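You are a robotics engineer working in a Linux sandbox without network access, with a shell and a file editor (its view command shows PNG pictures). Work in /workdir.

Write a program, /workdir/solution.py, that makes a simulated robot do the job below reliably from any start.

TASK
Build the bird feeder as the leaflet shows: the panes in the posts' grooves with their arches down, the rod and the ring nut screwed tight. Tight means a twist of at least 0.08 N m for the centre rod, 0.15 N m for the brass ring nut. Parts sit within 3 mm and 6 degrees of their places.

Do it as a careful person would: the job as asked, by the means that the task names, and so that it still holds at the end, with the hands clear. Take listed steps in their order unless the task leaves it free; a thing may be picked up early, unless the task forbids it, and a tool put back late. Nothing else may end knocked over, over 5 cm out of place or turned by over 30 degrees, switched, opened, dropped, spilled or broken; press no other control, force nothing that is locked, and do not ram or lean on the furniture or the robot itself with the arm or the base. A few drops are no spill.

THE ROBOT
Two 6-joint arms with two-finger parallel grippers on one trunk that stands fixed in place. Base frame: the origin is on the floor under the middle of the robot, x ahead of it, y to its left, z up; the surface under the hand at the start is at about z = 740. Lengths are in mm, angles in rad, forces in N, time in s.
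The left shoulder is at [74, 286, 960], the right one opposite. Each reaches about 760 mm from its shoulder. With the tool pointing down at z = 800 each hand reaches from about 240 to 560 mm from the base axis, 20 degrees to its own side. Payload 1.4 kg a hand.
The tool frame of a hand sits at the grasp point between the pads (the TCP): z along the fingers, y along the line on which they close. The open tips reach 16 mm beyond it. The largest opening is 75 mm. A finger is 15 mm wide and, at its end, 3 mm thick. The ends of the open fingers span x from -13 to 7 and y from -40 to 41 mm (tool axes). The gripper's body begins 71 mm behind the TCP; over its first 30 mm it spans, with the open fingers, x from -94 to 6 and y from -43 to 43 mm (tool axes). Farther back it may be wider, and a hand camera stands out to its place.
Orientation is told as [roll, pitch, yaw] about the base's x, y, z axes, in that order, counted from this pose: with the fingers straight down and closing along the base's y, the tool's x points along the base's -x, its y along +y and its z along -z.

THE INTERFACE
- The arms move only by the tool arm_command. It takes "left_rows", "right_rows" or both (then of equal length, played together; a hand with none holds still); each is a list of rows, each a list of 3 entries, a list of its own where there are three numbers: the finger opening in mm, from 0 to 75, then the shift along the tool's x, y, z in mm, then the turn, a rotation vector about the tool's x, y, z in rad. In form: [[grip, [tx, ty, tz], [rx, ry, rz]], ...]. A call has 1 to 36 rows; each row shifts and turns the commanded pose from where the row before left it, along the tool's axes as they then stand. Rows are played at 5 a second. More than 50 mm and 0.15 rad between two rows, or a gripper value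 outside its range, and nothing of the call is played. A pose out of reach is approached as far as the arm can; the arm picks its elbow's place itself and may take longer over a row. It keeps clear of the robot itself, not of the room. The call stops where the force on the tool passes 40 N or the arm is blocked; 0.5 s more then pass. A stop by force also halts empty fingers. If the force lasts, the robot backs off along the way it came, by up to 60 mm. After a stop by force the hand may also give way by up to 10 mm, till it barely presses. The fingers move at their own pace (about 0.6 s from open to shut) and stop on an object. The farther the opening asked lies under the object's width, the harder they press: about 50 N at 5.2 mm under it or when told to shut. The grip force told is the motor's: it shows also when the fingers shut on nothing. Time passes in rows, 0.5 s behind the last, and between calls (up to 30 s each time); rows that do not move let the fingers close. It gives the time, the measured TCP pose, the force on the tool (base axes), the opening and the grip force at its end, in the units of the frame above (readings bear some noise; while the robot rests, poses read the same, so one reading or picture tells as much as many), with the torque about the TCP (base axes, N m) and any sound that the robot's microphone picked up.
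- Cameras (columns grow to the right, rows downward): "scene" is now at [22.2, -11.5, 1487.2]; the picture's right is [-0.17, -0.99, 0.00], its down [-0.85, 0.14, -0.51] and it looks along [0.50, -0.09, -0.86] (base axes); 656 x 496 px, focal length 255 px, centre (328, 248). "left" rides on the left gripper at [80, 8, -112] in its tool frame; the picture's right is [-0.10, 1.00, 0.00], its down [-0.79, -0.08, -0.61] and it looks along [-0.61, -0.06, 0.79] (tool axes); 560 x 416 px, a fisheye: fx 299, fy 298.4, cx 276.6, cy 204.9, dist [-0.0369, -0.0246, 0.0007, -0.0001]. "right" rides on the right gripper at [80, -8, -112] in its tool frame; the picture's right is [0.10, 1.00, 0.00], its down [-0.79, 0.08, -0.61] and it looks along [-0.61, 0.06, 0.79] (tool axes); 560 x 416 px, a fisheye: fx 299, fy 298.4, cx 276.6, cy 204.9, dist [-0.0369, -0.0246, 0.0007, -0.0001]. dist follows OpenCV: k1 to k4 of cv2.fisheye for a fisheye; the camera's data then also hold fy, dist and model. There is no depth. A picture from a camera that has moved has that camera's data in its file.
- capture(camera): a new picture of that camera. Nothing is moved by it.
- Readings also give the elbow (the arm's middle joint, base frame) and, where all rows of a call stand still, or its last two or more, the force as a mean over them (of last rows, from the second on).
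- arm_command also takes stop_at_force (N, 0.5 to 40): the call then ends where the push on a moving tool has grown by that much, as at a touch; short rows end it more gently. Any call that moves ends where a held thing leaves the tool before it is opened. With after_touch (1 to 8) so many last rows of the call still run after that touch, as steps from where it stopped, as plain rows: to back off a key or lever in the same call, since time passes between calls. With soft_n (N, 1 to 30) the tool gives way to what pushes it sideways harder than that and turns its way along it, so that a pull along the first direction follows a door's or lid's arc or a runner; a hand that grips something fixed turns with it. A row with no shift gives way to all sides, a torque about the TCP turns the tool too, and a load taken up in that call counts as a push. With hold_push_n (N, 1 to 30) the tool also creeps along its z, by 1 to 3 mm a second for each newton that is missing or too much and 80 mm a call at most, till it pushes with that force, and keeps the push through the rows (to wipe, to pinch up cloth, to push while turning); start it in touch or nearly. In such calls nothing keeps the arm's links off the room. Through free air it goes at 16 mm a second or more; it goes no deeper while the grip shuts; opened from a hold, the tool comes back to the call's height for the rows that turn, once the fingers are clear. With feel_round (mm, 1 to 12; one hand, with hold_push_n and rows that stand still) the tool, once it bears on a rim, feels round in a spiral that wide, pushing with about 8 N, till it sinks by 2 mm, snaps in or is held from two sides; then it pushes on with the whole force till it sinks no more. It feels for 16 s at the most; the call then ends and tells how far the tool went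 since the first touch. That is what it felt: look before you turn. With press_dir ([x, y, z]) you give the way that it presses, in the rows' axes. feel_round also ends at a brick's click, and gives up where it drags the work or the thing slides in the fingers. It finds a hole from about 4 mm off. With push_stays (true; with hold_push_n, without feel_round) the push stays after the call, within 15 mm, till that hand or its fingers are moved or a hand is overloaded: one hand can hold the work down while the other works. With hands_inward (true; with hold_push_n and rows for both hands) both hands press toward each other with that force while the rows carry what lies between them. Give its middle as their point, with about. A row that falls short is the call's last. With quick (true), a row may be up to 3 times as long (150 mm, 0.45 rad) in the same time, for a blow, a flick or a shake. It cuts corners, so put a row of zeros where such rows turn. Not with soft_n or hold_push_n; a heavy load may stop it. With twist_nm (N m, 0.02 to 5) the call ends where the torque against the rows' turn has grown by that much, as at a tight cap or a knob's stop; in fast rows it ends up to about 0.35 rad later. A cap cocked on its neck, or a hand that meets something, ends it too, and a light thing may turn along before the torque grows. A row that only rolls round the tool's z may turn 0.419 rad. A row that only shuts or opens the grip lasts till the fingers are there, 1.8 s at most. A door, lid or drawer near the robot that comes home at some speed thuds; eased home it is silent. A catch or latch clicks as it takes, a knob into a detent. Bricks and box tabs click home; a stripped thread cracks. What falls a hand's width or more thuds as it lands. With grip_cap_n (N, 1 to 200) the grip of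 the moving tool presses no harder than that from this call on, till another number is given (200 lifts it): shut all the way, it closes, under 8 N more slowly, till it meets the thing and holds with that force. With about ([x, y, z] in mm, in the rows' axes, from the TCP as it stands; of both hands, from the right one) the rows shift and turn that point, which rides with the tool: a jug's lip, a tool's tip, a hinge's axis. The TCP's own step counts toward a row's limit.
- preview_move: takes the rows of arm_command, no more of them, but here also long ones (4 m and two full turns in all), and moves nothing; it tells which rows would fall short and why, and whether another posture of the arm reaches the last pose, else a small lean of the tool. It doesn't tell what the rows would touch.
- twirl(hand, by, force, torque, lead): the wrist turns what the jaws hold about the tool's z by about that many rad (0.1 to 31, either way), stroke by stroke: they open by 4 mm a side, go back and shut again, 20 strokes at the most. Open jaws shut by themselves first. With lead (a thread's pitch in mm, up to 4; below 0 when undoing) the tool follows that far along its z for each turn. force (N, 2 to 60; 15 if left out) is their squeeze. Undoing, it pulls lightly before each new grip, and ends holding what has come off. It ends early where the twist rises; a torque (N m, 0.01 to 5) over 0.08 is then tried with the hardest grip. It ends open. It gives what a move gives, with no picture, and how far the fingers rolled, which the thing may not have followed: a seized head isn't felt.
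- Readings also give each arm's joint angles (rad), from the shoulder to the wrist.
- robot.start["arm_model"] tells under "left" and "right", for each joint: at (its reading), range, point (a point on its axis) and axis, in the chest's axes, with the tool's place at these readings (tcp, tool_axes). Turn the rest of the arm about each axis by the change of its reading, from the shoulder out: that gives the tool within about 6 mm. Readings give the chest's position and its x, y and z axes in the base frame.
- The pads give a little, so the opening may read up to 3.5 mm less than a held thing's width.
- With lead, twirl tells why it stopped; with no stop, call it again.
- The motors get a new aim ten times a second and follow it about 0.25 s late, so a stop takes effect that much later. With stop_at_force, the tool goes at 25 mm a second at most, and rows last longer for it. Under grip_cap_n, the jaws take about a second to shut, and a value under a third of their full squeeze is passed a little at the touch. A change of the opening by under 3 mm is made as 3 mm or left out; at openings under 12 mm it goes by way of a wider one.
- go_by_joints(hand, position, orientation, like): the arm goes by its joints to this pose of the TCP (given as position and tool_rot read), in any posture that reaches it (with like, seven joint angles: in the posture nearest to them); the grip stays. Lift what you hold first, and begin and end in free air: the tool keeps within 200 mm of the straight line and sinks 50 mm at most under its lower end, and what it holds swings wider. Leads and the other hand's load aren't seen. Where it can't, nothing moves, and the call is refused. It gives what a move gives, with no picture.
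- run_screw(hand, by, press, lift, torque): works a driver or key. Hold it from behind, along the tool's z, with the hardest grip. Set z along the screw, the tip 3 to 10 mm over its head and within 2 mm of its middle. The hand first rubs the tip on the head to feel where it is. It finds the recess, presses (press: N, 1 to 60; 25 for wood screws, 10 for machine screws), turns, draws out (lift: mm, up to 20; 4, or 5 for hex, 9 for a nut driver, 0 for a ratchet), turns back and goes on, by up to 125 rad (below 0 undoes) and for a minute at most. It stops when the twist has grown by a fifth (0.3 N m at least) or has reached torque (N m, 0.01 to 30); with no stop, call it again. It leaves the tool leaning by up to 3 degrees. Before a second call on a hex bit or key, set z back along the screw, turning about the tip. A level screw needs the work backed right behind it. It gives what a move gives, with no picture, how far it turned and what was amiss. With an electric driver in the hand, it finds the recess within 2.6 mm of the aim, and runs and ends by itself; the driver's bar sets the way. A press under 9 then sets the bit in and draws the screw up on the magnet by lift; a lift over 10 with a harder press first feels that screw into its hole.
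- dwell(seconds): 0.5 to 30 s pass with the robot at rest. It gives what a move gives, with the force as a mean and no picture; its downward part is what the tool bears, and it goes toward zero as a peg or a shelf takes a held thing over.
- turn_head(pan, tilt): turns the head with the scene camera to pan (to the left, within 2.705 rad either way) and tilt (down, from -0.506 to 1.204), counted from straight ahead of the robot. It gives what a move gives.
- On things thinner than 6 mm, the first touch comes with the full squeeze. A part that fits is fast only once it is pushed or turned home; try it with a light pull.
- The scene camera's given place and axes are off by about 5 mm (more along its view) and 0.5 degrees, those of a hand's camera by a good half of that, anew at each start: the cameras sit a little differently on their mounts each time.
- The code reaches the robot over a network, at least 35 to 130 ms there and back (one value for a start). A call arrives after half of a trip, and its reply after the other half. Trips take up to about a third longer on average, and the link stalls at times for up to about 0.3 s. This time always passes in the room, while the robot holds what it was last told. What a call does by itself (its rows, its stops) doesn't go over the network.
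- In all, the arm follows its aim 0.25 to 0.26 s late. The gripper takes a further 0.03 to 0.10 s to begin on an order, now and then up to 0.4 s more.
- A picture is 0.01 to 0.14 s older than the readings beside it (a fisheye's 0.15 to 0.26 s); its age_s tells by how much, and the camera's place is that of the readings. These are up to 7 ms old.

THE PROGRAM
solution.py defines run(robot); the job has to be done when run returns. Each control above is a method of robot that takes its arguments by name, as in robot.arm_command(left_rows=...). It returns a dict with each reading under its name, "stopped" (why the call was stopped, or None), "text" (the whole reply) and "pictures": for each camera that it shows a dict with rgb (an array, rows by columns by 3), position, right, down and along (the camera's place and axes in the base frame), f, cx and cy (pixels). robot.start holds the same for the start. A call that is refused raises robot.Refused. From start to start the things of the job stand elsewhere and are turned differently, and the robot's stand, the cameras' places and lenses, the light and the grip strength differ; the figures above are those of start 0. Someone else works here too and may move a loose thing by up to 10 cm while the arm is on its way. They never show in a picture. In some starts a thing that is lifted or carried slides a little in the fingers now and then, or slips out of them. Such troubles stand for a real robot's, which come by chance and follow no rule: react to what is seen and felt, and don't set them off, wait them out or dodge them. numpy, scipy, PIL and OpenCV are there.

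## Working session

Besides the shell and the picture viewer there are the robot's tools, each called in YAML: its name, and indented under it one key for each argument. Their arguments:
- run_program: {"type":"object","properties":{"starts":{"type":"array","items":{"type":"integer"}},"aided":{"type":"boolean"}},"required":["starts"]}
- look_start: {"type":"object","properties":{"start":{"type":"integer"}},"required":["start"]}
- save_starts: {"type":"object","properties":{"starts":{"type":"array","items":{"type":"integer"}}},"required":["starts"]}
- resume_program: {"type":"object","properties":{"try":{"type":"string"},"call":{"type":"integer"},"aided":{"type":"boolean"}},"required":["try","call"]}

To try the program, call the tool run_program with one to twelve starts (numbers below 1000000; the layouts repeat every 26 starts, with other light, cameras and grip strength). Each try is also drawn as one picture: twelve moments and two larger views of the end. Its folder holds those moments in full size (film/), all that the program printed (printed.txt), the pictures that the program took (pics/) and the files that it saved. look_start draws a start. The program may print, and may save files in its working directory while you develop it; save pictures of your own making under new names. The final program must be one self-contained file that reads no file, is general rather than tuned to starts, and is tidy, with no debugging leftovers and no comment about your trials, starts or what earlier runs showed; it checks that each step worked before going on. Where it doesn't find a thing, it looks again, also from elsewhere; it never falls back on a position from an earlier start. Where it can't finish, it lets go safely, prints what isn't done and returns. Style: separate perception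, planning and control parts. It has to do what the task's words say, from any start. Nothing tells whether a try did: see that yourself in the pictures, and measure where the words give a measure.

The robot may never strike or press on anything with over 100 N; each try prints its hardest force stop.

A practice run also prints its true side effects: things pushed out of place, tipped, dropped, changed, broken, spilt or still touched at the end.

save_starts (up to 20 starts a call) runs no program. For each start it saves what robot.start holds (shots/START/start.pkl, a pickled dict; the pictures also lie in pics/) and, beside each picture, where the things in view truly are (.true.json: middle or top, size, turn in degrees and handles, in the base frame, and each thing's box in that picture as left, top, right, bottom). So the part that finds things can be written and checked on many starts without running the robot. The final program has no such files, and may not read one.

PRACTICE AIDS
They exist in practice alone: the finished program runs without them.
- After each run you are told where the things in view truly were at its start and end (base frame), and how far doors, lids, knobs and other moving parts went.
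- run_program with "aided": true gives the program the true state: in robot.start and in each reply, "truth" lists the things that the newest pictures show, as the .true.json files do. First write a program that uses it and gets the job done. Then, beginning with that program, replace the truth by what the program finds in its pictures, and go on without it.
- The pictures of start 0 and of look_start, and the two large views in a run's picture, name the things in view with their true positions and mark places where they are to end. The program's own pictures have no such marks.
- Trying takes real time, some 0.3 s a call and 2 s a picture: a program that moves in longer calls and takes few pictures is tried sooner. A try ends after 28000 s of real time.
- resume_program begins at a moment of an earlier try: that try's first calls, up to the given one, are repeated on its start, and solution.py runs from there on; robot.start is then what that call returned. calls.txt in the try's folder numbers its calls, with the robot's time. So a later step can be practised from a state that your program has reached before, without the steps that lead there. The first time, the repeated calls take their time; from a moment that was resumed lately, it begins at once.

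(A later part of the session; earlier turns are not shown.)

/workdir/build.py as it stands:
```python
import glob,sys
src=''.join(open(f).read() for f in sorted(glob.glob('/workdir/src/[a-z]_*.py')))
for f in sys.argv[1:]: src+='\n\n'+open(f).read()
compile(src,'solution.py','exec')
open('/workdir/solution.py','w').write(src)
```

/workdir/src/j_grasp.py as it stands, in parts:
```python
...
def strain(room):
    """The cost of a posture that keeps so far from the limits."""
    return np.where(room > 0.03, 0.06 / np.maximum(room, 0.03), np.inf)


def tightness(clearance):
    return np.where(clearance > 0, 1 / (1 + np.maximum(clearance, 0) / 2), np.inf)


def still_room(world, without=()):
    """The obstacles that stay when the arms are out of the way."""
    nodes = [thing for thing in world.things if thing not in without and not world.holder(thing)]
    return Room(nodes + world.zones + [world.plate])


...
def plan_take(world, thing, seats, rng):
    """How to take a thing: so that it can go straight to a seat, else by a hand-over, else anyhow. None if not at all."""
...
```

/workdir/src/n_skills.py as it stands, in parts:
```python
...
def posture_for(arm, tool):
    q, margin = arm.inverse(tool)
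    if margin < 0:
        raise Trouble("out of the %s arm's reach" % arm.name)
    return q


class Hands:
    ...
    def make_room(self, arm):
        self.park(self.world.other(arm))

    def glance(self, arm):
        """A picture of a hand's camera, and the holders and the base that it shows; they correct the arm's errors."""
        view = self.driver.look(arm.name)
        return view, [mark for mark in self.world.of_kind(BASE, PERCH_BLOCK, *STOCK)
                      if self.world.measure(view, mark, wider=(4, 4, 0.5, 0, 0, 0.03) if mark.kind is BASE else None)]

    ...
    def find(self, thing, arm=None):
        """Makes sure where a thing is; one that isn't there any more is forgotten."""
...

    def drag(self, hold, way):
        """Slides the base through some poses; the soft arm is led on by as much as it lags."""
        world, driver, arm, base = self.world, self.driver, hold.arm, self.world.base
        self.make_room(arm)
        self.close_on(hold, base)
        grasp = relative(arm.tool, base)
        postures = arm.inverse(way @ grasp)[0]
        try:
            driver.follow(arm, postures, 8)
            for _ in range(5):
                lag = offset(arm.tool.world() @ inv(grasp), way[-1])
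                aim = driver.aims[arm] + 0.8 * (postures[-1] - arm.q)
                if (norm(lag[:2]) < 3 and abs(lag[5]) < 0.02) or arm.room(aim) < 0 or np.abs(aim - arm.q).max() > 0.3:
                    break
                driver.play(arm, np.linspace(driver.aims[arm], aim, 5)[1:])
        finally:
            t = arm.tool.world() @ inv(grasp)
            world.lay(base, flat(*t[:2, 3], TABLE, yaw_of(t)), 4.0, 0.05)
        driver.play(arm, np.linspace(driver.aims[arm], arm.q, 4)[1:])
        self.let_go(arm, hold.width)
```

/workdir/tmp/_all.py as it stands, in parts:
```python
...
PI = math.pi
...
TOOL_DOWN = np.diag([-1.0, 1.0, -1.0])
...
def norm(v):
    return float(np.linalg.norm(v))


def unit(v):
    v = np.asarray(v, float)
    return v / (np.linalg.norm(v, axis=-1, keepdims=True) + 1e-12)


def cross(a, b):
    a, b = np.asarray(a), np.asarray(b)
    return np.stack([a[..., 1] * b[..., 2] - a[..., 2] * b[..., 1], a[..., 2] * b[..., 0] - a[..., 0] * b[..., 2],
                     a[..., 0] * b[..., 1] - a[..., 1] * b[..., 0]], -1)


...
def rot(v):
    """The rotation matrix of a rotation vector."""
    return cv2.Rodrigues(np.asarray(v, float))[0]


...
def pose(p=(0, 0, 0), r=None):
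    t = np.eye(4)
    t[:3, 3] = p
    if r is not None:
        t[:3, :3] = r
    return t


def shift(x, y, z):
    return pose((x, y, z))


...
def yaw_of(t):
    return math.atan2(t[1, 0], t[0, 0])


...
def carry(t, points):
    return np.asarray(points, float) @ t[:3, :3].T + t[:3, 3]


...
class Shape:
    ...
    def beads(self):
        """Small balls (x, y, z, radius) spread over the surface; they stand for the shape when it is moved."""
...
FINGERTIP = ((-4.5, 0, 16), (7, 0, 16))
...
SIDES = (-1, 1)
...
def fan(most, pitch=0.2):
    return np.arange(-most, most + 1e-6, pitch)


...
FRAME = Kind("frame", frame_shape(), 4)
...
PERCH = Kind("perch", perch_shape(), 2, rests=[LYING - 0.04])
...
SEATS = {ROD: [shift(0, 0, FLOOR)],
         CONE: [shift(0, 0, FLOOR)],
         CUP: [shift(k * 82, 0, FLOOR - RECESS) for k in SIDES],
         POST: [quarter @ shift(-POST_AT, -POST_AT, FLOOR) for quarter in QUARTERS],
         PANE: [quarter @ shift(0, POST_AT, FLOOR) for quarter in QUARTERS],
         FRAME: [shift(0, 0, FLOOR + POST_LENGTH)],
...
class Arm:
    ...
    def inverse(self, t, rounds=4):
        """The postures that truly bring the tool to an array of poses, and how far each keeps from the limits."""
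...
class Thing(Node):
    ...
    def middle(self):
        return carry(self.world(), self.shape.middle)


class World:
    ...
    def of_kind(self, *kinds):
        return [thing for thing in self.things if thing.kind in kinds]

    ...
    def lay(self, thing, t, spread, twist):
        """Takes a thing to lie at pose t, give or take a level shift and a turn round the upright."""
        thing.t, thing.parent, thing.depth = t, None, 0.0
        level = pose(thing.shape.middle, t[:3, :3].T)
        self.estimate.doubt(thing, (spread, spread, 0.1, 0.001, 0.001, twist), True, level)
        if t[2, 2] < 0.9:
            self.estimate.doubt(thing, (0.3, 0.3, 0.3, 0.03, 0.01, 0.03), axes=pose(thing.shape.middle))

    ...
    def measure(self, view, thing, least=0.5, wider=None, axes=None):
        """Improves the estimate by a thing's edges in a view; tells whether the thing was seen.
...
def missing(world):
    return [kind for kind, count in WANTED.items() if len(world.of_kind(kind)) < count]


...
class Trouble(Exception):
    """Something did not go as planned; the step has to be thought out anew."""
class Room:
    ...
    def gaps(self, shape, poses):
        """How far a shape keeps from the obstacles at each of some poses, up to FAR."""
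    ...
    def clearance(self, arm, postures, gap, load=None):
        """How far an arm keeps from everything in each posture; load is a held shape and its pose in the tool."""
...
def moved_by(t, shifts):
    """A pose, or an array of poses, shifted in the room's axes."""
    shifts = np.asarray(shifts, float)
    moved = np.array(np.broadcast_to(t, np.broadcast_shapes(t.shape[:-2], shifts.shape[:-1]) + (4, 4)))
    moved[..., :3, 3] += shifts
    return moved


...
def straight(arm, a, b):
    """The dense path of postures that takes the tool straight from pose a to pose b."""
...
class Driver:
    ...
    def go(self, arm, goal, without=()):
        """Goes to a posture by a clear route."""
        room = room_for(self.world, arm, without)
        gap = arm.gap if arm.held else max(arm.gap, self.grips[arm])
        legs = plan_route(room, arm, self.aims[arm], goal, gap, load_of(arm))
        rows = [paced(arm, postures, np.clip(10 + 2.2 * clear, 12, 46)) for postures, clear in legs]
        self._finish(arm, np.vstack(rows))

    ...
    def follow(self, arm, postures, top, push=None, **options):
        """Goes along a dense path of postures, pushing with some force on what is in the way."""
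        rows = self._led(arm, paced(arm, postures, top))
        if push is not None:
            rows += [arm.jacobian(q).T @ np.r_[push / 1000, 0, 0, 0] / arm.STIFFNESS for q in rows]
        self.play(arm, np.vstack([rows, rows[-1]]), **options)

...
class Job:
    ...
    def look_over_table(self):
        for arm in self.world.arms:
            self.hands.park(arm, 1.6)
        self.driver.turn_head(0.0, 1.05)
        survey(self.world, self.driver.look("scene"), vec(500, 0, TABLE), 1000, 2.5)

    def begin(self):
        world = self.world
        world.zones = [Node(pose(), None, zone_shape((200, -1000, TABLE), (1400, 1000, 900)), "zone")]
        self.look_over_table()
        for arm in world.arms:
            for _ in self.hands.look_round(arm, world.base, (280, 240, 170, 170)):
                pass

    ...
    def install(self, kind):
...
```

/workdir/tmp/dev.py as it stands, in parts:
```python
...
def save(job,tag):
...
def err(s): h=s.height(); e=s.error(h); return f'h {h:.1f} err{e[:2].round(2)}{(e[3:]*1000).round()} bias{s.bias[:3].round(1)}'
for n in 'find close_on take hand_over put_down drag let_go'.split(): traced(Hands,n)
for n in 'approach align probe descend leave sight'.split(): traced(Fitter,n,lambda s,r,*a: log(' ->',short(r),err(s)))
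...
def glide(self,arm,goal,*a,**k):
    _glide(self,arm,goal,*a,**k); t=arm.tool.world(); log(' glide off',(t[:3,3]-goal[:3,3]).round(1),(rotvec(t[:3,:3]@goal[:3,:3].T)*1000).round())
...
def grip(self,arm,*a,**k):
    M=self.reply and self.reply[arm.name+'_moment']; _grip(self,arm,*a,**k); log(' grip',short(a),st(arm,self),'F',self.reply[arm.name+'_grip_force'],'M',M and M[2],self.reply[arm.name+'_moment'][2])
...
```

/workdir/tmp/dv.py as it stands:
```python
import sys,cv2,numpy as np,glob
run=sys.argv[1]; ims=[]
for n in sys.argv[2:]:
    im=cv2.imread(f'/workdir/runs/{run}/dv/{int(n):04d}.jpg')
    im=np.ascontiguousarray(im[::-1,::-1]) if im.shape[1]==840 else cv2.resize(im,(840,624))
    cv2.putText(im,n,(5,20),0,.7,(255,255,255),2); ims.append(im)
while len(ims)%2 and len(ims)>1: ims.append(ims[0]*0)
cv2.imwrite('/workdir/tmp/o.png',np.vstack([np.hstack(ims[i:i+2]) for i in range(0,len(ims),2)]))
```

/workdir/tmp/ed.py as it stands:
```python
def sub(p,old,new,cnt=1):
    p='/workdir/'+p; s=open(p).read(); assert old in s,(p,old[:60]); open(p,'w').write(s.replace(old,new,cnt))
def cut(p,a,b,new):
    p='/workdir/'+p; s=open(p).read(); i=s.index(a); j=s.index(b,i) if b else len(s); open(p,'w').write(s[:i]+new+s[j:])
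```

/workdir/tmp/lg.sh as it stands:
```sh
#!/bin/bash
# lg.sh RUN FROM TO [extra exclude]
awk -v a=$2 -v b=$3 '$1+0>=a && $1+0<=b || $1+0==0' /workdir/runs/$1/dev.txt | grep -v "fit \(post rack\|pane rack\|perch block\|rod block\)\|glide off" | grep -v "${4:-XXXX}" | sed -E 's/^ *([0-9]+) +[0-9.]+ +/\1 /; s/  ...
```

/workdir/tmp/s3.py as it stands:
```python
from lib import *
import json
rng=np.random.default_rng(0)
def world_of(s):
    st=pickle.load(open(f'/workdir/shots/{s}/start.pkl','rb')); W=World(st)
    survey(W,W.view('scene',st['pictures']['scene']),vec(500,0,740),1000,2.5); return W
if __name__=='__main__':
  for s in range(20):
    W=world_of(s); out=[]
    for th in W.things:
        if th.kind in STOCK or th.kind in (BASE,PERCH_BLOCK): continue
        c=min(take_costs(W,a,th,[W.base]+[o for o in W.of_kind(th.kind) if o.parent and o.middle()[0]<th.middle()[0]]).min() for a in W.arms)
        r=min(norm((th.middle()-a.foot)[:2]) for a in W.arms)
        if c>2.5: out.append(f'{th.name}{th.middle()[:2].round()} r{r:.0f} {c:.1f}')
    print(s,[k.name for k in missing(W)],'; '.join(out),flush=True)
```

```bash
cd /workdir/tmp; cat >> ../src/j_grasp.py <<'E'


def plan_rake(world, thing):
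    """How shut fingers bear on a thing that can't be gripped and draw it nearer: the arm and the tool's two poses."""
    room, t, choices = still_room(world, [thing]), thing.world(), []
    points = carry(t, thing.shape.beads[:, :3])
    points = points[points[:, 2] > points[:, 2].max() - 2]
    for arm, tilt, side in itertools.product(world.arms, (0.5, 0.7, 0.9, 1.0, 1.1), SIDES):
        out = unit((thing.middle() - arm.foot) * (1, 1, 0))
        pulls = [rot(Z * angle) @ out * -length for angle in fan(1.2, 0.3) for length in (25, 45, 70, 100)]
        pulls = [pull for pull in pulls if room.gaps(thing.shape, moved_by(t, np.outer((0.3, 0.6, 1), pull))).min() > 8]
        if not pulls:
            continue
        pull = min(pulls, key=lambda way: way @ out + 0.3 * norm(way))
        leaning = pose((0, 0, 0), rot(Z * math.atan2(out[1], out[0])) @ rot(Y * -tilt) @ TOOL_DOWN @ rot(Z * side * PI / 2))
        tools = moved_by(leaning @ shift(-1, 0, -FINGERTIP[0][2]), points + 3 * out)
        postures, margins = arm.inverse([tools, moved_by(tools, pull), moved_by(tools, 25 * Z)], 2)
        clear = np.min([room.clearance(arm, stage, 0) for stage in postures], 0)
        costs = strain(margins.min(0) + 0.025) / 3 + tightness(clear) + pull @ out / 50
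        costs += np.abs(cross(points - thing.middle(), unit(pull))[:, 2]) / 20
        choices.append((costs.min(), arm, tools[costs.argmin()], moved_by(tools[costs.argmin()], pull)))
    if not choices or not np.isfinite(min(choices, key=first)[0]):
        raise Trouble("the %s is out of reach" % thing.name)
    return min(choices, key=first)[1:]
E
cat > e.py <<'E'
from ed import *
sub('src/n_skills.py','''    def drag(self, hold, way):''','''    def rake(self, thing):
        """Draws a thing over the table with shut fingers that bear on it."""
        world, driver = self.world, self.driver
        arm, start, end = plan_rake(world, thing)
        before, pull = thing.world(), end[:3, 3] - start[:3, 3]
        self.make_room(arm)
        driver.grip(arm, 0, 20)
        driver.go(arm, posture_for(arm, moved_by(start, 25 * Z)))
        world.measure(self.glance(arm)[0], thing)
        start, end = (moved_by(tool, (thing.world() - before)[:3, 3]) for tool in (start, end))
        driver.glide(arm, moved_by(start, 6 * Z), 8)
        try:
            driver.glide(arm, start, 4, -1.5 * Z)
            driver.follow(arm, straight(arm, start, end), 8, -1.5 * Z)
        finally:
            world.lay(thing, moved_by(thing.world(), pull), 25.0, 0.3)
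        driver.glide(arm, moved_by(end, 30 * Z))

    def drag(self, hold, way):''')
sub('tmp/dev.py',"hand_over put_down","hand_over rake put_down")
E
python3 e.py; cat > x4.py <<'E'
def script(job,resumed):
    W=job.world
    if resumed:
        job.install(FRAME); save(job,'frame')
        return
    job.begin(); save(job,'begun'); print('missing',[k.name for k in missing(W)])
    for th in list(W.things):
        if th.kind in SEATS and not th.parent and plan_take(W,th,[],job.rng) is None and th.middle()[0]>560:
            for i in range(2):
                job.hands.find(th)
                ok=plan_take(W,th,[],job.rng) is not None
                print(th.name,th.middle().round(),round(yaw_of(th.t),2),ok)
                if ok: break
                job.hands.rake(th)
    job.look_over_table()
E
cd ..; python3 build.py tmp/rec.py tmp/dev.py tmp/x4.py; cd tmp; cat > t1.py <<'E'
from s3 import *
for s in (3,9,10,12):
    W=world_of(s); th=max(W.of_kind(PERCH),key=lambda t:t.middle()[0]); t0=time.time()
    try:
        a,p,q=plan_rake(W,th); print(s,th.middle(),th.t[:2,2],p[:3,3],p[:3,2],q[:3,3]-p[:3,3],time.time()-t0)
    except Trouble as e: print(s,e,th.middle(),th.t[:2,2])
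E
python3 t1.py
```

```text
3 [734.745 -83.181 745.495] [-0.936 -0.35 ] [ 725.201 -116.062  759.92 ] [ 0.801  0.257 -0.54 ] [-42.843 -13.765   0.   ] 1.32253098487854
9 [ 732.278 -119.052  745.495] [-0.665 -0.746] [684.299 -89.668 758.097] [ 0.756 -0.472 -0.454] [-84.849  52.922   0.   ] 0.8612620830535889
10 [ 798.    -259.364  745.495] [-0.998  0.042] [ 773.042 -260.23   761.042] [ 0.782  0.043 -0.622] [-99.849  -5.498   0.   ] 1.127812385559082
12 the perch is out of reach [755.775 -89.448 745.495] [0.86  0.509]
```

run_program:
  starts: [3,9,10,12,16,17,5,7]

```text
start 3: the program ran to its end; ended at 120 s after 46 calls; force stops 0; side effects: none; picture: runs/020_start3/film.png
truly, at the start (base frame, mm): feeder base middle [515.0, -60.0, 759.0], turned 9.0 degrees; seed cone middle [713.0, -344.0, 759.0], turned -32.0 degrees; grooved post middle [416.0, -366.0, 806.0], turned 90.0 degrees; feeder pane middle [414.0, -464.0, 793.0], turned -90.0 degrees; green perch middle [742.0, -83.0, 745.0], turned -70.0 degrees; grooved post middle [462.0, -366.0, 806.0], turned 90.0 degrees; feeder pane middle [454.0, -464.0, 793.0], turned -90.0 degrees; green perch middle [277.0, -530.0, 745.0], turned 161.0 degrees; grooved post middle [508.0, -366.0, 806.0], turned 90.0 degrees; feeder pane middle [494.0, -464.0, 793.0], turned -90.0 degrees; green perch middle [723.0, -208.0, 745.0], turned 167.0 degrees; grooved post middle [554.0, -366.0, 806.0], turned 90.0 degrees; feeder pane middle [534.0, -464.0, 793.0], turned -90.0 degrees; green perch middle [227.0, -237.0, 745.0], turned 178.0 degrees; top frame middle [362.0, 142.0, 746.0], turned -74.0 degrees; blue water cup middle [306.0, 28.0, 757.0], turned -57.0 degrees
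truly, at the end (base frame, mm): feeder base middle [515.0, -60.0, 759.0], turned 9.0 degrees; seed cone middle [713.0, -344.0, 759.0], turned -32.0 degrees; grooved post middle [416.0, -366.0, 806.0], turned 90.0 degrees; feeder pane middle [414.0, -464.0, 793.0], turned -90.0 degrees; green perch middle [750.0, -80.0, 745.0], turned -70.0 degrees; grooved post middle [462.0, -366.0, 806.0], turned 90.0 degrees; feeder pane middle [454.0, -464.0, 793.0], turned -90.0 degrees; green perch middle [277.0, -530.0, 745.0], turned 161.0 degrees; grooved post middle [508.0, -366.0, 806.0], turned 90.0 degrees; feeder pane middle [494.0, -464.0, 793.0], turned -90.0 degrees; green perch middle [723.0, -208.0, 745.0], turned 167.0 degrees; grooved post middle [554.0, -366.0, 806.0], turned 90.0 degrees; feeder pane middle [534.0, -464.0, 793.0], turned -90.0 degrees; green perch middle [227.0, -237.0, 745.0], turned 178.0 degrees; top frame middle [362.0, 142.0, 746.0], turned -74.0 degrees; blue water cup middle [306.0, 28.0, 757.0], turned -57.0 degrees
missing []
perch [730. -80. 745.] -1.22 False
perch [735. -79. 745.] -1.22 False
Traceback (most recent call last):
  File "solution.py", line 2640, in run
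    try: script(job,resumed)
         ~~~~~~^^^^^^^^^^^^^
  File "solution.py", line 2654, in script
    job.hands.find(th)
    ~~~~~~~~~~~~~~^^^^
  File "solution.py", line 2561, in g
    try: r=f(self,*a,**k)
           ~^^^^^^^^^^^^^
  File "solution.py", line 2133, in find
    raise Trouble("the %s isn't where it was" % thing.name)
<run_path>.Trouble: the perch isn't where it was

calls 46 sim 119 wait 120 cpu 13

start 9: the program ran to its end; ended at 72 s after 27 calls; force stops 0; side effects: none; picture: runs/020_start9/film.png
truly, at the start (base frame, mm): feeder base middle [407.0, 35.0, 759.0], turned 90.0 degrees; seed cone middle [319.0, -409.0, 759.0], turned -35.0 degrees; grooved post middle [466.0, -266.0, 806.0], turned 90.0 degrees; feeder pane middle [464.0, -364.0, 793.0], turned -90.0 degrees; green perch middle [344.0, -193.0, 745.0], turned -179.0 degrees; grooved post middle [512.0, -266.0, 806.0], turned 90.0 degrees; feeder pane middle [504.0, -364.0, 793.0], turned -90.0 degrees; green perch middle [348.0, -295.0, 745.0], turned -137.0 degrees; grooved post middle [558.0, -266.0, 806.0], turned 90.0 degrees; feeder pane middle [544.0, -364.0, 793.0], turned -90.0 degrees; green perch middle [619.0, 34.0, 745.0], turned -93.0 degrees; grooved post middle [604.0, -266.0, 806.0], turned 90.0 degrees; feeder pane middle [584.0, -364.0, 793.0], turned -90.0 degrees; green perch middle [732.0, -122.0, 745.0], turned -43.0 degrees; top frame middle [495.0, 256.0, 746.0], turned -90.0 degrees; blue water cup middle [303.0, 197.0, 757.0], turned -11.0 degrees
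truly, at the end (base frame, mm): feeder base middle [407.0, 35.0, 759.0], turned 90.0 degrees; seed cone middle [319.0, -409.0, 759.0], turned -35.0 degrees; grooved post middle [466.0, -266.0, 806.0], turned 90.0 degrees; feeder pane middle [464.0, -364.0, 793.0], turned -90.0 degrees; green perch middle [344.0, -193.0, 745.0], turned -179.0 degrees; grooved post middle [512.0, -266.0, 806.0], turned 90.0 degrees; feeder pane middle [504.0, -364.0, 793.0], turned -90.0 degrees; green perch middle [348.0, -295.0, 745.0], turned -137.0 degrees; grooved post middle [558.0, -266.0, 806.0], turned 90.0 degrees; feeder pane middle [544.0, -364.0, 793.0], turned -90.0 degrees; green perch middle [619.0, 34.0, 745.0], turned -93.0 degrees; grooved post middle [604.0, -266.0, 806.0], turned 90.0 degrees; feeder pane middle [584.0, -364.0, 793.0], turned -90.0 degrees; green perch middle [732.0, -122.0, 745.0], turned -43.0 degrees; top frame middle [495.0, 256.0, 746.0], turned -90.0 degrees; blue water cup middle [303.0, 197.0, 757.0], turned -11.0 degrees
missing []
perch [ 726. -120.  746.] -0.76 True
calls 27 sim 72 wait 73 cpu 9

start 10: the program ran to its end; ended at 107 s after 43 calls; force stops 0; side effects: none; picture: runs/020_start10/film.png
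truly, at the start (base frame, mm): feeder base middle [539.0, -44.0, 759.0], turned 85.0 degrees; seed cone middle [677.0, -559.0, 759.0], turned 52.0 degrees; grooved post middle [416.0, -366.0, 806.0], turned 90.0 degrees; feeder pane middle [414.0, -464.0, 793.0], turned -90.0 degrees; green perch middle [625.0, -439.0, 745.0], turned -16.0 degrees; grooved post middle [462.0, -366.0, 806.0], turned 90.0 degrees; feeder pane middle [454.0, -464.0, 793.0], turned -90.0 degrees; green perch middle [797.0, -257.0, 745.0], turned -93.0 degrees; grooved post middle [508.0, -366.0, 806.0], turned 90.0 degrees; feeder pane middle [494.0, -464.0, 793.0], turned -90.0 degrees; green perch middle [246.0, -319.0, 745.0], turned -132.0 degrees; grooved post middle [554.0, -366.0, 806.0], turned 90.0 degrees; feeder pane middle [534.0, -464.0, 793.0], turned -90.0 degrees; green perch middle [292.0, -500.0, 745.0], turned -87.0 degrees; top frame middle [459.0, 163.0, 746.0], turned -86.0 degrees; blue water cup middle [292.0, 105.0, 757.0], turned 62.0 degrees
truly, at the end (base frame, mm): feeder base middle [539.0, -44.0, 759.0], turned 85.0 degrees; seed cone middle [677.0, -559.0, 759.0], turned 52.0 degrees; grooved post middle [416.0, -366.0, 806.0], turned 90.0 degrees; feeder pane middle [414.0, -464.0, 793.0], turned -90.0 degrees; green perch middle [625.0, -439.0, 745.0], turned -16.0 degrees; grooved post middle [462.0, -366.0, 806.0], turned 90.0 degrees; feeder pane middle [454.0, -464.0, 793.0], turned -90.0 degrees; green perch middle [676.0, -262.0, 745.0], turned -88.0 degrees; grooved post middle [508.0, -366.0, 806.0], turned 90.0 degrees; feeder pane middle [494.0, -464.0, 793.0], turned -90.0 degrees; green perch middle [246.0, -319.0, 745.0], turned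 -132.0 degrees; grooved post middle [554.0, -366.0, 806.0], turned 90.0 degrees; feeder pane middle [534.0, -464.0, 793.0], turned -90.0 degrees; green perch middle [292.0, -500.0, 745.0], turned -87.0 degrees; top frame middle [459.0, 163.0, 746.0], turned -86.0 degrees; blue water cup middle [292.0, 105.0, 757.0], turned 62.0 degrees
missing ['washer']
perch [ 820. -263.  746.] -1.55 False
perch [ 772. -260.  746.] 1.57 False
calls 43 sim 107 wait 108 cpu 11

start 12: the program ran to its end; ended at 61 s after 23 calls; force stops 0; side effects: none; picture: runs/020_start12/film.png
truly, at the start (base frame, mm): feeder base middle [540.0, 94.0, 759.0], turned -90.0 degrees; seed cone middle [306.0, -241.0, 759.0], turned 171.0 degrees; grooved post middle [466.0, -216.0, 806.0], turned 90.0 degrees; feeder pane middle [464.0, -314.0, 793.0], turned -90.0 degrees; green perch middle [369.0, -128.0, 745.0], turned -101.0 degrees; grooved post middle [512.0, -216.0, 806.0], turned 90.0 degrees; feeder pane middle [504.0, -314.0, 793.0], turned -90.0 degrees; green perch middle [663.0, 96.0, 745.0], turned 85.0 degrees; grooved post middle [558.0, -216.0, 806.0], turned 90.0 degrees; feeder pane middle [544.0, -314.0, 793.0], turned -90.0 degrees; green perch middle [556.0, -112.0, 764.0], turned -90.0 degrees; grooved post middle [604.0, -216.0, 806.0], turned 90.0 degrees; feeder pane middle [584.0, -314.0, 793.0], turned -90.0 degrees; green perch middle [751.0, -92.0, 745.0], turned 122.0 degrees; top frame middle [544.0, 310.0, 746.0], turned -93.0 degrees; blue water cup middle [728.0, 76.0, 757.0], turned 73.0 degrees
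truly, at the end (base frame, mm): feeder base middle [540.0, 94.0, 759.0], turned -90.0 degrees; seed cone middle [306.0, -241.0, 759.0], turned 171.0 degrees; grooved post middle [466.0, -216.0, 806.0], turned 90.0 degrees; feeder pane middle [464.0, -314.0, 793.0], turned -90.0 degrees; green perch middle [369.0, -128.0, 745.0], turned -101.0 degrees; grooved post middle [512.0, -216.0, 806.0], turned 90.0 degrees; feeder pane middle [504.0, -314.0, 793.0], turned -90.0 degrees; green perch middle [663.0, 96.0, 745.0], turned 85.0 degrees; grooved post middle [558.0, -216.0, 806.0], turned 90.0 degrees; feeder pane middle [544.0, -314.0, 793.0], turned -90.0 degrees; green perch middle [556.0, -112.0, 764.0], turned -90.0 degrees; grooved post middle [604.0, -216.0, 806.0], turned 90.0 degrees; feeder pane middle [584.0, -314.0, 793.0], turned -90.0 degrees; green perch middle [751.0, -92.0, 745.0], turned 122.0 degrees; top frame middle [544.0, 310.0, 746.0], turned -93.0 degrees; blue water cup middle [728.0, 76.0, 757.0], turned 73.0 degrees
missing []
perch [753. -88. 745.] 2.16 False
,resumed)
         ~~~~~~^^^^^^^^^^^^^
  File "solution.py", line 2658, in script
    job.hands.rake(th)
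    ~~~~~~~~~~~~~~^^^^
  File "solution.py", line 2561, in g
    try: r=f(self,*a,**k)
           ~^^^^^^^^^^^^^
  File "solution.py", line 2193, in rake
    arm, start, end = plan_rake(world, thing)
                      ~~~~~~~~~^^^^^^^^^^^^^^
  File "solution.py", line 1896, in plan_rake
    raise Trouble("the %s is out of reach" % thing.name)
<run_path>.Trouble: the perch is out of reach

calls 23 sim 61 wait 62 cpu 8

start 16: the program ran to its end; ended at 121 s after 46 calls; force stops 0; side effects: none; picture: runs/020_start16/film.png
truly, at the start (base frame, mm): feeder base middle [415.0, 93.0, 759.0], turned 99.0 degrees; seed cone middle [563.0, -501.0, 759.0], turned -2.0 degrees; grooved post middle [416.0, -216.0, 806.0], turned 90.0 degrees; feeder pane middle [414.0, -314.0, 793.0], turned -90.0 degrees; green perch middle [627.0, -402.0, 745.0], turned 10.0 degrees; grooved post middle [462.0, -216.0, 806.0], turned 90.0 degrees; feeder pane middle [454.0, -314.0, 793.0], turned -90.0 degrees; green perch middle [281.0, -266.0, 745.0], turned -150.0 degrees; grooved post middle [508.0, -216.0, 806.0], turned 90.0 degrees; feeder pane middle [494.0, -314.0, 793.0], turned -90.0 degrees; green perch middle [237.0, -16.0, 745.0], turned -75.0 degrees; grooved post middle [554.0, -216.0, 806.0], turned 90.0 degrees; feeder pane middle [534.0, -314.0, 793.0], turned -90.0 degrees; green perch middle [618.0, -33.0, 745.0], turned 77.0 degrees; top frame middle [399.0, 350.0, 746.0], turned 147.0 degrees; blue water cup middle [554.0, 322.0, 757.0], turned 132.0 degrees
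truly, at the end (base frame, mm): feeder base middle [415.0, 93.0, 759.0], turned 99.0 degrees; seed cone middle [563.0, -501.0, 759.0], turned -2.0 degrees; grooved post middle [416.0, -216.0, 806.0], turned 90.0 degrees; feeder pane middle [414.0, -314.0, 793.0], turned -90.0 degrees; green perch middle [627.0, -402.0, 745.0], turned 10.0 degrees; grooved post middle [462.0, -216.0, 806.0], turned 90.0 degrees; feeder pane middle [454.0, -314.0, 793.0], turned -90.0 degrees; green perch middle [281.0, -266.0, 745.0], turned -150.0 degrees; grooved post middle [508.0, -216.0, 806.0], turned 90.0 degrees; feeder pane middle [494.0, -314.0, 793.0], turned -90.0 degrees; green perch middle [237.0, -16.0, 745.0], turned -75.0 degrees; grooved post middle [554.0, -216.0, 806.0], turned 90.0 degrees; feeder pane middle [534.0, -314.0, 793.0], turned -90.0 degrees; green perch middle [618.0, -33.0, 745.0], turned 77.0 degrees; top frame middle [399.0, 350.0, 746.0], turned 147.0 degrees; blue water cup middle [554.0, 322.0, 757.0], turned 132.0 degrees
missing []
nut [629. 358. 752.] -2.82 False
nut [614. 329. 752.] 0.82 False
calls 46 sim 121 wait 121 cpu 10

start 17: the program ran to its end; ended at 84 s after 28 calls; force stops 0; side effects: none; picture: runs/020_start17/film.png
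truly, at the start (base frame, mm): feeder base middle [400.0, 90.0, 759.0], turned -13.0 degrees; seed cone middle [559.0, -425.0, 759.0], turned -74.0 degrees; grooved post middle [416.0, -216.0, 806.0], turned 90.0 degrees; feeder pane middle [414.0, -314.0, 793.0], turned -90.0 degrees; green perch middle [268.0, -379.0, 745.0], turned 134.0 degrees; grooved post middle [462.0, -216.0, 806.0], turned 90.0 degrees; feeder pane middle [454.0, -314.0, 793.0], turned -90.0 degrees; green perch middle [667.0, -165.0, 745.0], turned 121.0 degrees; grooved post middle [508.0, -216.0, 806.0], turned 90.0 degrees; feeder pane middle [494.0, -314.0, 793.0], turned -90.0 degrees; green perch middle [669.0, 4.0, 745.0], turned 36.0 degrees; grooved post middle [554.0, -216.0, 806.0], turned 90.0 degrees; feeder pane middle [534.0, -314.0, 793.0], turned -90.0 degrees; green perch middle [321.0, -118.0, 745.0], turned -61.0 degrees; top frame middle [481.0, 306.0, 746.0], turned -89.0 degrees; blue water cup middle [354.0, 260.0, 757.0], turned 56.0 degrees
truly, at the end (base frame, mm): feeder base middle [400.0, 90.0, 759.0], turned -13.0 degrees; seed cone middle [559.0, -425.0, 759.0], turned -74.0 degrees; grooved post middle [416.0, -216.0, 806.0], turned 90.0 degrees; feeder pane middle [414.0, -314.0, 793.0], turned -90.0 degrees; green perch middle [268.0, -379.0, 745.0], turned 134.0 degrees; grooved post middle [462.0, -216.0, 806.0], turned 90.0 degrees; feeder pane middle [454.0, -314.0, 793.0], turned -90.0 degrees; green perch middle [667.0, -165.0, 745.0], turned 121.0 degrees; grooved post middle [508.0, -216.0, 806.0], turned 90.0 degrees; feeder pane middle [494.0, -314.0, 793.0], turned -90.0 degrees; green perch middle [669.0, 4.0, 745.0], turned 36.0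 degrees; grooved post middle [554.0, -216.0, 806.0], turned 90.0 degrees; feeder pane middle [534.0, -314.0, 793.0], turned -90.0 degrees; green perch middle [321.0, -118.0, 745.0], turned -61.0 degrees; top frame middle [481.0, 306.0, 746.0], turned -89.0 degrees; blue water cup middle [354.0, 260.0, 757.0], turned 56.0 degrees
missing []
perch [ 671. -167.  745.] 2.1 False
_glide(self,arm,goal,*a,**k); t=arm.tool.world(); log(' glide off',(t[:3,3]-goal[:3,3]).round(1),(rotvec(t[:3,:3]@goal[:3,:3].T)*1000).round())
    ~~~~~~^^^^^^^^^^^^^^^^^^^^^^
  File "solution.py", line 2044, in glide
    self.follow(arm, straight(arm, arm.tool.world(), goal), top, push)
                     ~~~~~~~~^^^^^^^^^^^^^^^^^^^^^^^^^^^^^
  File "solution.py", line 1597, in straight
    raise Trouble("out of the %s arm's reach" % arm.name)
<run_path>.Trouble: out of the left arm's reach

calls 28 sim 84 wait 83 cpu 10

start 5: the program ran to its end; ended at 74 s after 27 calls; force stops 0; side effects: none; picture: runs/020_start5/film.png
truly, at the start (base frame, mm): feeder base middle [506.0, 40.0, 759.0], turned -90.0 degrees; seed cone middle [590.0, -469.0, 759.0], turned 40.0 degrees; grooved post middle [416.0, -266.0, 806.0], turned 90.0 degrees; feeder pane middle [414.0, -364.0, 793.0], turned -90.0 degrees; green perch middle [679.0, 44.0, 745.0], turned -109.0 degrees; grooved post middle [462.0, -266.0, 806.0], turned 90.0 degrees; feeder pane middle [454.0, -364.0, 793.0], turned -90.0 degrees; green perch middle [292.0, -356.0, 745.0], turned -36.0 degrees; grooved post middle [508.0, -266.0, 806.0], turned 90.0 degrees; feeder pane middle [494.0, -364.0, 793.0], turned -90.0 degrees; green perch middle [687.0, -278.0, 745.0], turned -50.0 degrees; grooved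 post middle [554.0, -266.0, 806.0], turned 90.0 degrees; feeder pane middle [534.0, -364.0, 793.0], turned -90.0 degrees; green perch middle [277.0, -140.0, 745.0], turned 4.0 degrees; top frame middle [327.0, 256.0, 746.0], turned -28.0 degrees; blue water cup middle [476.0, 295.0, 757.0], turned 99.0 degrees
truly, at the end (base frame, mm): feeder base middle [506.0, 40.0, 759.0], turned -90.0 degrees; seed cone middle [590.0, -469.0, 759.0], turned 40.0 degrees; grooved post middle [416.0, -266.0, 806.0], turned 90.0 degrees; feeder pane middle [414.0, -364.0, 793.0], turned -90.0 degrees; green perch middle [679.0, 44.0, 745.0], turned -109.0 degrees; grooved post middle [462.0, -266.0, 806.0], turned 90.0 degrees; feeder pane middle [454.0, -364.0, 793.0], turned -90.0 degrees; green perch middle [292.0, -356.0, 745.0], turned -36.0 degrees; grooved post middle [508.0, -266.0, 806.0], turned 90.0 degrees; feeder pane middle [494.0, -364.0, 793.0], turned -90.0 degrees; green perch middle [687.0, -278.0, 745.0], turned -50.0 degrees; grooved post middle [554.0, -266.0, 806.0], turned 90.0 degrees; feeder pane middle [534.0, -364.0, 793.0], turned -90.0 degrees; green perch middle [277.0, -140.0, 745.0], turned 4.0 degrees; top frame middle [327.0, 256.0, 746.0], turned -28.0 degrees; blue water cup middle [476.0, 295.0, 757.0], turned 99.0 degrees
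missing []
cone [ 586. -478.  759.] 0.0 True
calls 27 sim 74 wait 75 cpu 8

start 7: the program ran to its end; ended at 92 s after 36 calls; force stops 0; side effects: none; picture: runs/020_start7/film.png
truly, at the start (base frame, mm): feeder base middle [490.0, 44.0, 759.0], turned -90.0 degrees; seed cone middle [241.0, -275.0, 759.0], turned -125.0 degrees; grooved post middle [416.0, -266.0, 806.0], turned 90.0 degrees; feeder pane middle [414.0, -364.0, 793.0], turned -90.0 degrees; green perch middle [317.0, -37.0, 745.0], turned 83.0 degrees; grooved post middle [462.0, -266.0, 806.0], turned 90.0 degrees; feeder pane middle [454.0, -364.0, 793.0], turned -90.0 degrees; green perch middle [657.0, -119.0, 745.0], turned -2.0 degrees; grooved post middle [508.0, -266.0, 806.0], turned 90.0 degrees; feeder pane middle [494.0, -364.0, 793.0], turned -90.0 degrees; green perch middle [471.0, -300.0, 752.0], turned -180.0 degrees; grooved post middle [554.0, -266.0, 806.0], turned 90.0 degrees; feeder pane middle [534.0, -364.0, 793.0], turned -90.0 degrees; green perch middle [660.0, -388.0, 745.0], turned 20.0 degrees; top frame middle [261.0, 129.0, 746.0], turned 28.0 degrees; blue water cup middle [573.0, 201.0, 757.0], turned 94.0 degrees
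truly, at the end (base frame, mm): feeder base middle [490.0, 44.0, 759.0], turned -90.0 degrees; seed cone middle [241.0, -275.0, 759.0], turned -125.0 degrees; grooved post middle [416.0, -266.0, 806.0], turned 90.0 degrees; feeder pane middle [414.0, -364.0, 793.0], turned -90.0 degrees; green perch middle [317.0, -37.0, 745.0], turned 83.0 degrees; grooved post middle [462.0, -266.0, 806.0], turned 90.0 degrees; feeder pane middle [454.0, -364.0, 793.0], turned -90.0 degrees; green perch middle [657.0, -119.0, 745.0], turned -2.0 degrees; grooved post middle [508.0, -266.0, 806.0], turned 90.0 degrees; feeder pane middle [494.0, -364.0, 793.0], turned -90.0 degrees; green perch middle [471.0, -300.0, 752.0], turned -180.0 degrees; grooved post middle [554.0, -266.0, 806.0], turned 90.0 degrees; feeder pane middle [534.0, -364.0, 793.0], turned -90.0 degrees; green perch middle [660.0, -388.0, 745.0], turned 20.0 degrees; top frame middle [261.0, 129.0, 746.0], turned 28.0 degrees; blue water cup middle [573.0, 201.0, 757.0], turned 94.0 degrees
missing []
cup [687.  -9. 757.] -0.11 False
cup [664. -34. 757.] -0.96 True
calls 36 sim 92 wait 94 cpu 8
```

```bash
cd /workdir; for s in 3 10 17; do echo == $s; tmp/lg.sh 020_start$s 19 60 "File\|\^\^\|~~" | grep -v "fit base" | head -40; grep "glide off" runs/020_start$s/dev.txt | head -8; done; python3 tmp/dv.py 020_start3 $(ls runs/020_start3/dv | tail -7 | head -6 | sed 's/.jpg//; s/^0*//')
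```

```text
== 3
21 CHECKPOINT begun
21 find perch
23 fit perch R n103 sh0.77 su2 d[0.8 -0.2 1.1][28 14 -3]
23 fit perch R n103 sh0.77 su2 d[0.8 -0.2 1.1][28 14 -3]
23 rake perch
24 grip (0,20) right tcp[613.4 -183.9 858.5] gap0.7 F 0.1 M 0.04 -0.03
26 fit perch R n105 sh0.68 su1 d[-0.2 0.3 -0.1][-2 -4 -1]
30 find perch
32 fit perch R n101 sh0.81 su1 d[-1.1 -0.7 1.4][-11 -5 -15]
32 fit perch R n101 sh0.81 su1 d[-1.1 -0.7 1.4][-11 -5 -15]
32 rake perch
33 grip (0,20) right tcp[572.3 -88.3 846.6] gap0.7 F 0.1 M -0.03 0.02
35 fit perch R n106 sh0.75 su2 d[0.3 0.5 -0.1][-1 1 -0]
39 find perch
42 fit perch L n105 sh0.31 su1 d[1 0.5 2.2][-1 -8 15]
46 TROUBLE the perch isn't where it was
46 Traceback (most recent call last):
 try: script(job,resumed)
 job.hands.find(th)
 try: r=f(self,*a,**k)
 raise Trouble("the %s isn't where it was" % thing.name)
<run_path>.Trouble: the perch isn't where it was

  27   78.1    glide off [ 0.3  0.3 -0.6] [-1.  3. -1.]
  28   79.3    glide off [ 1.6 -1.   2. ] [ 1. -2. -1.]
  30   82.7    glide off [ 1.  -1.2 -1.3] [ 1. -2. -5.]
  36   92.8    glide off [ 1.  -1.4  0.8] [ 3. -3. -0.]
  37   94.0    glide off [1.8 0.6 1.6] [ 4. -7.  2.]
  39   98.0    glide off [-0.1 -1.1 -0.8] [ 6.  0. -4.]
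== 10
19 fit+ base R n165 sh0.20 su53 d[2 1.3 12.9][-7 -44 49]
21 fit+ base R n354 sh0.83 su91 d[2.6 -11.8 6.4][-86 -23 19]
21 CHECKPOINT begun
21 find perch
23 fit+ base R n284 sh0.37 su34 d[-12.8 3.5 -20.1][-18 38 88]
23 fit perch R n103 sh0.76 su5 d[4.1 4.1 7.1][43 5 9]
23 fit perch R n103 sh0.76 su5 d[4.1 4.1 7.1][43 5 9]
23 rake perch
24 grip (0,20) right tcp[660.5 -321.3 861.8] gap0.7 F 0.0 M 0.02 0.01
26 fit perch R n79 sh0.54 su44 d[-2.9 -0.8 15.2][14 -27 18]
30 find perch
32 fit+ base R n254 sh0.86 su74 d[-15.5 -6.3 -10 ][-43 32 5]
32 fit perch R n97 sh0.69 su2 d[0.4 1.6 -3.1][3 -4 -6]
32 fit perch R n97 sh0.69 su2 d[0.4 1.6 -3.1][3 -4 -6]
32 rake perch
33 grip (0,20) right tcp[636.6 -276.9 841.9] gap0.7 F 0.1 M 0.0 -0.02
35 fit perch R n98 sh0.41 su25 d[-2.3 -5.9 -10.9][-8 -19 -9]
  27   69.6    glide off [0.2 0.1 0.6] [-4. -4. -4.]
  28   70.8    glide off [ 0.8 -2.2  0.1] [-1.  3. -6.]
  30   75.6    glide off [ 1.  -0.9  1.3] [-1. -8. -0.]
  36   89.8    glide off [0.1 0.1 2.5] [-1. -3. -1.]
  37   91.2    glide off [-4.4  0.2 -6.4] [-6. 18.  1.]
  39   96.0    glide off [-1.5 -1.3 -1.4] [ 0.  6. -2.]
== 17
21 CHECKPOINT begun
21 find perch
23 fit perch R n96 sh0.68 su2 d[1.8 -0 -1.3][33 -6 11]
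23 fit perch R n96 sh0.68 su2 d[1.8 -0 -1.3][33 -6 11]
23 rake perch
25 grip (0,20) left tcp[217.7 530.6 1041.4] gap0.0 F 0.0 M 0.01 -0.02
28 fit perch L n110 sh0.78 su25 d[-1.6 2.4 3.4][7 4 -17]
28 TROUBLE out of the left arm's reach
28 Traceback (most recent call last):
 try: script(job,resumed)
 job.hands.rake(th)
 try: r=f(self,*a,**k)
 driver.glide(arm, moved_by(start, 6 * Z), 8)
 self.follow(arm, straight(arm, arm.tool.world(), goal), top, push)
 raise Trouble("out of the %s arm's reach" % arm.name)
<run_path>.Trouble: out of the left arm's reach

    _glide(self,arm,goal,*a,**k); t=arm.tool.world(); log(' glide off',(t[:3,3]-goal[:3,3]).round(1),(rotvec(t[:3,:3]@goal[:3,:3].T)*1000).round())
```

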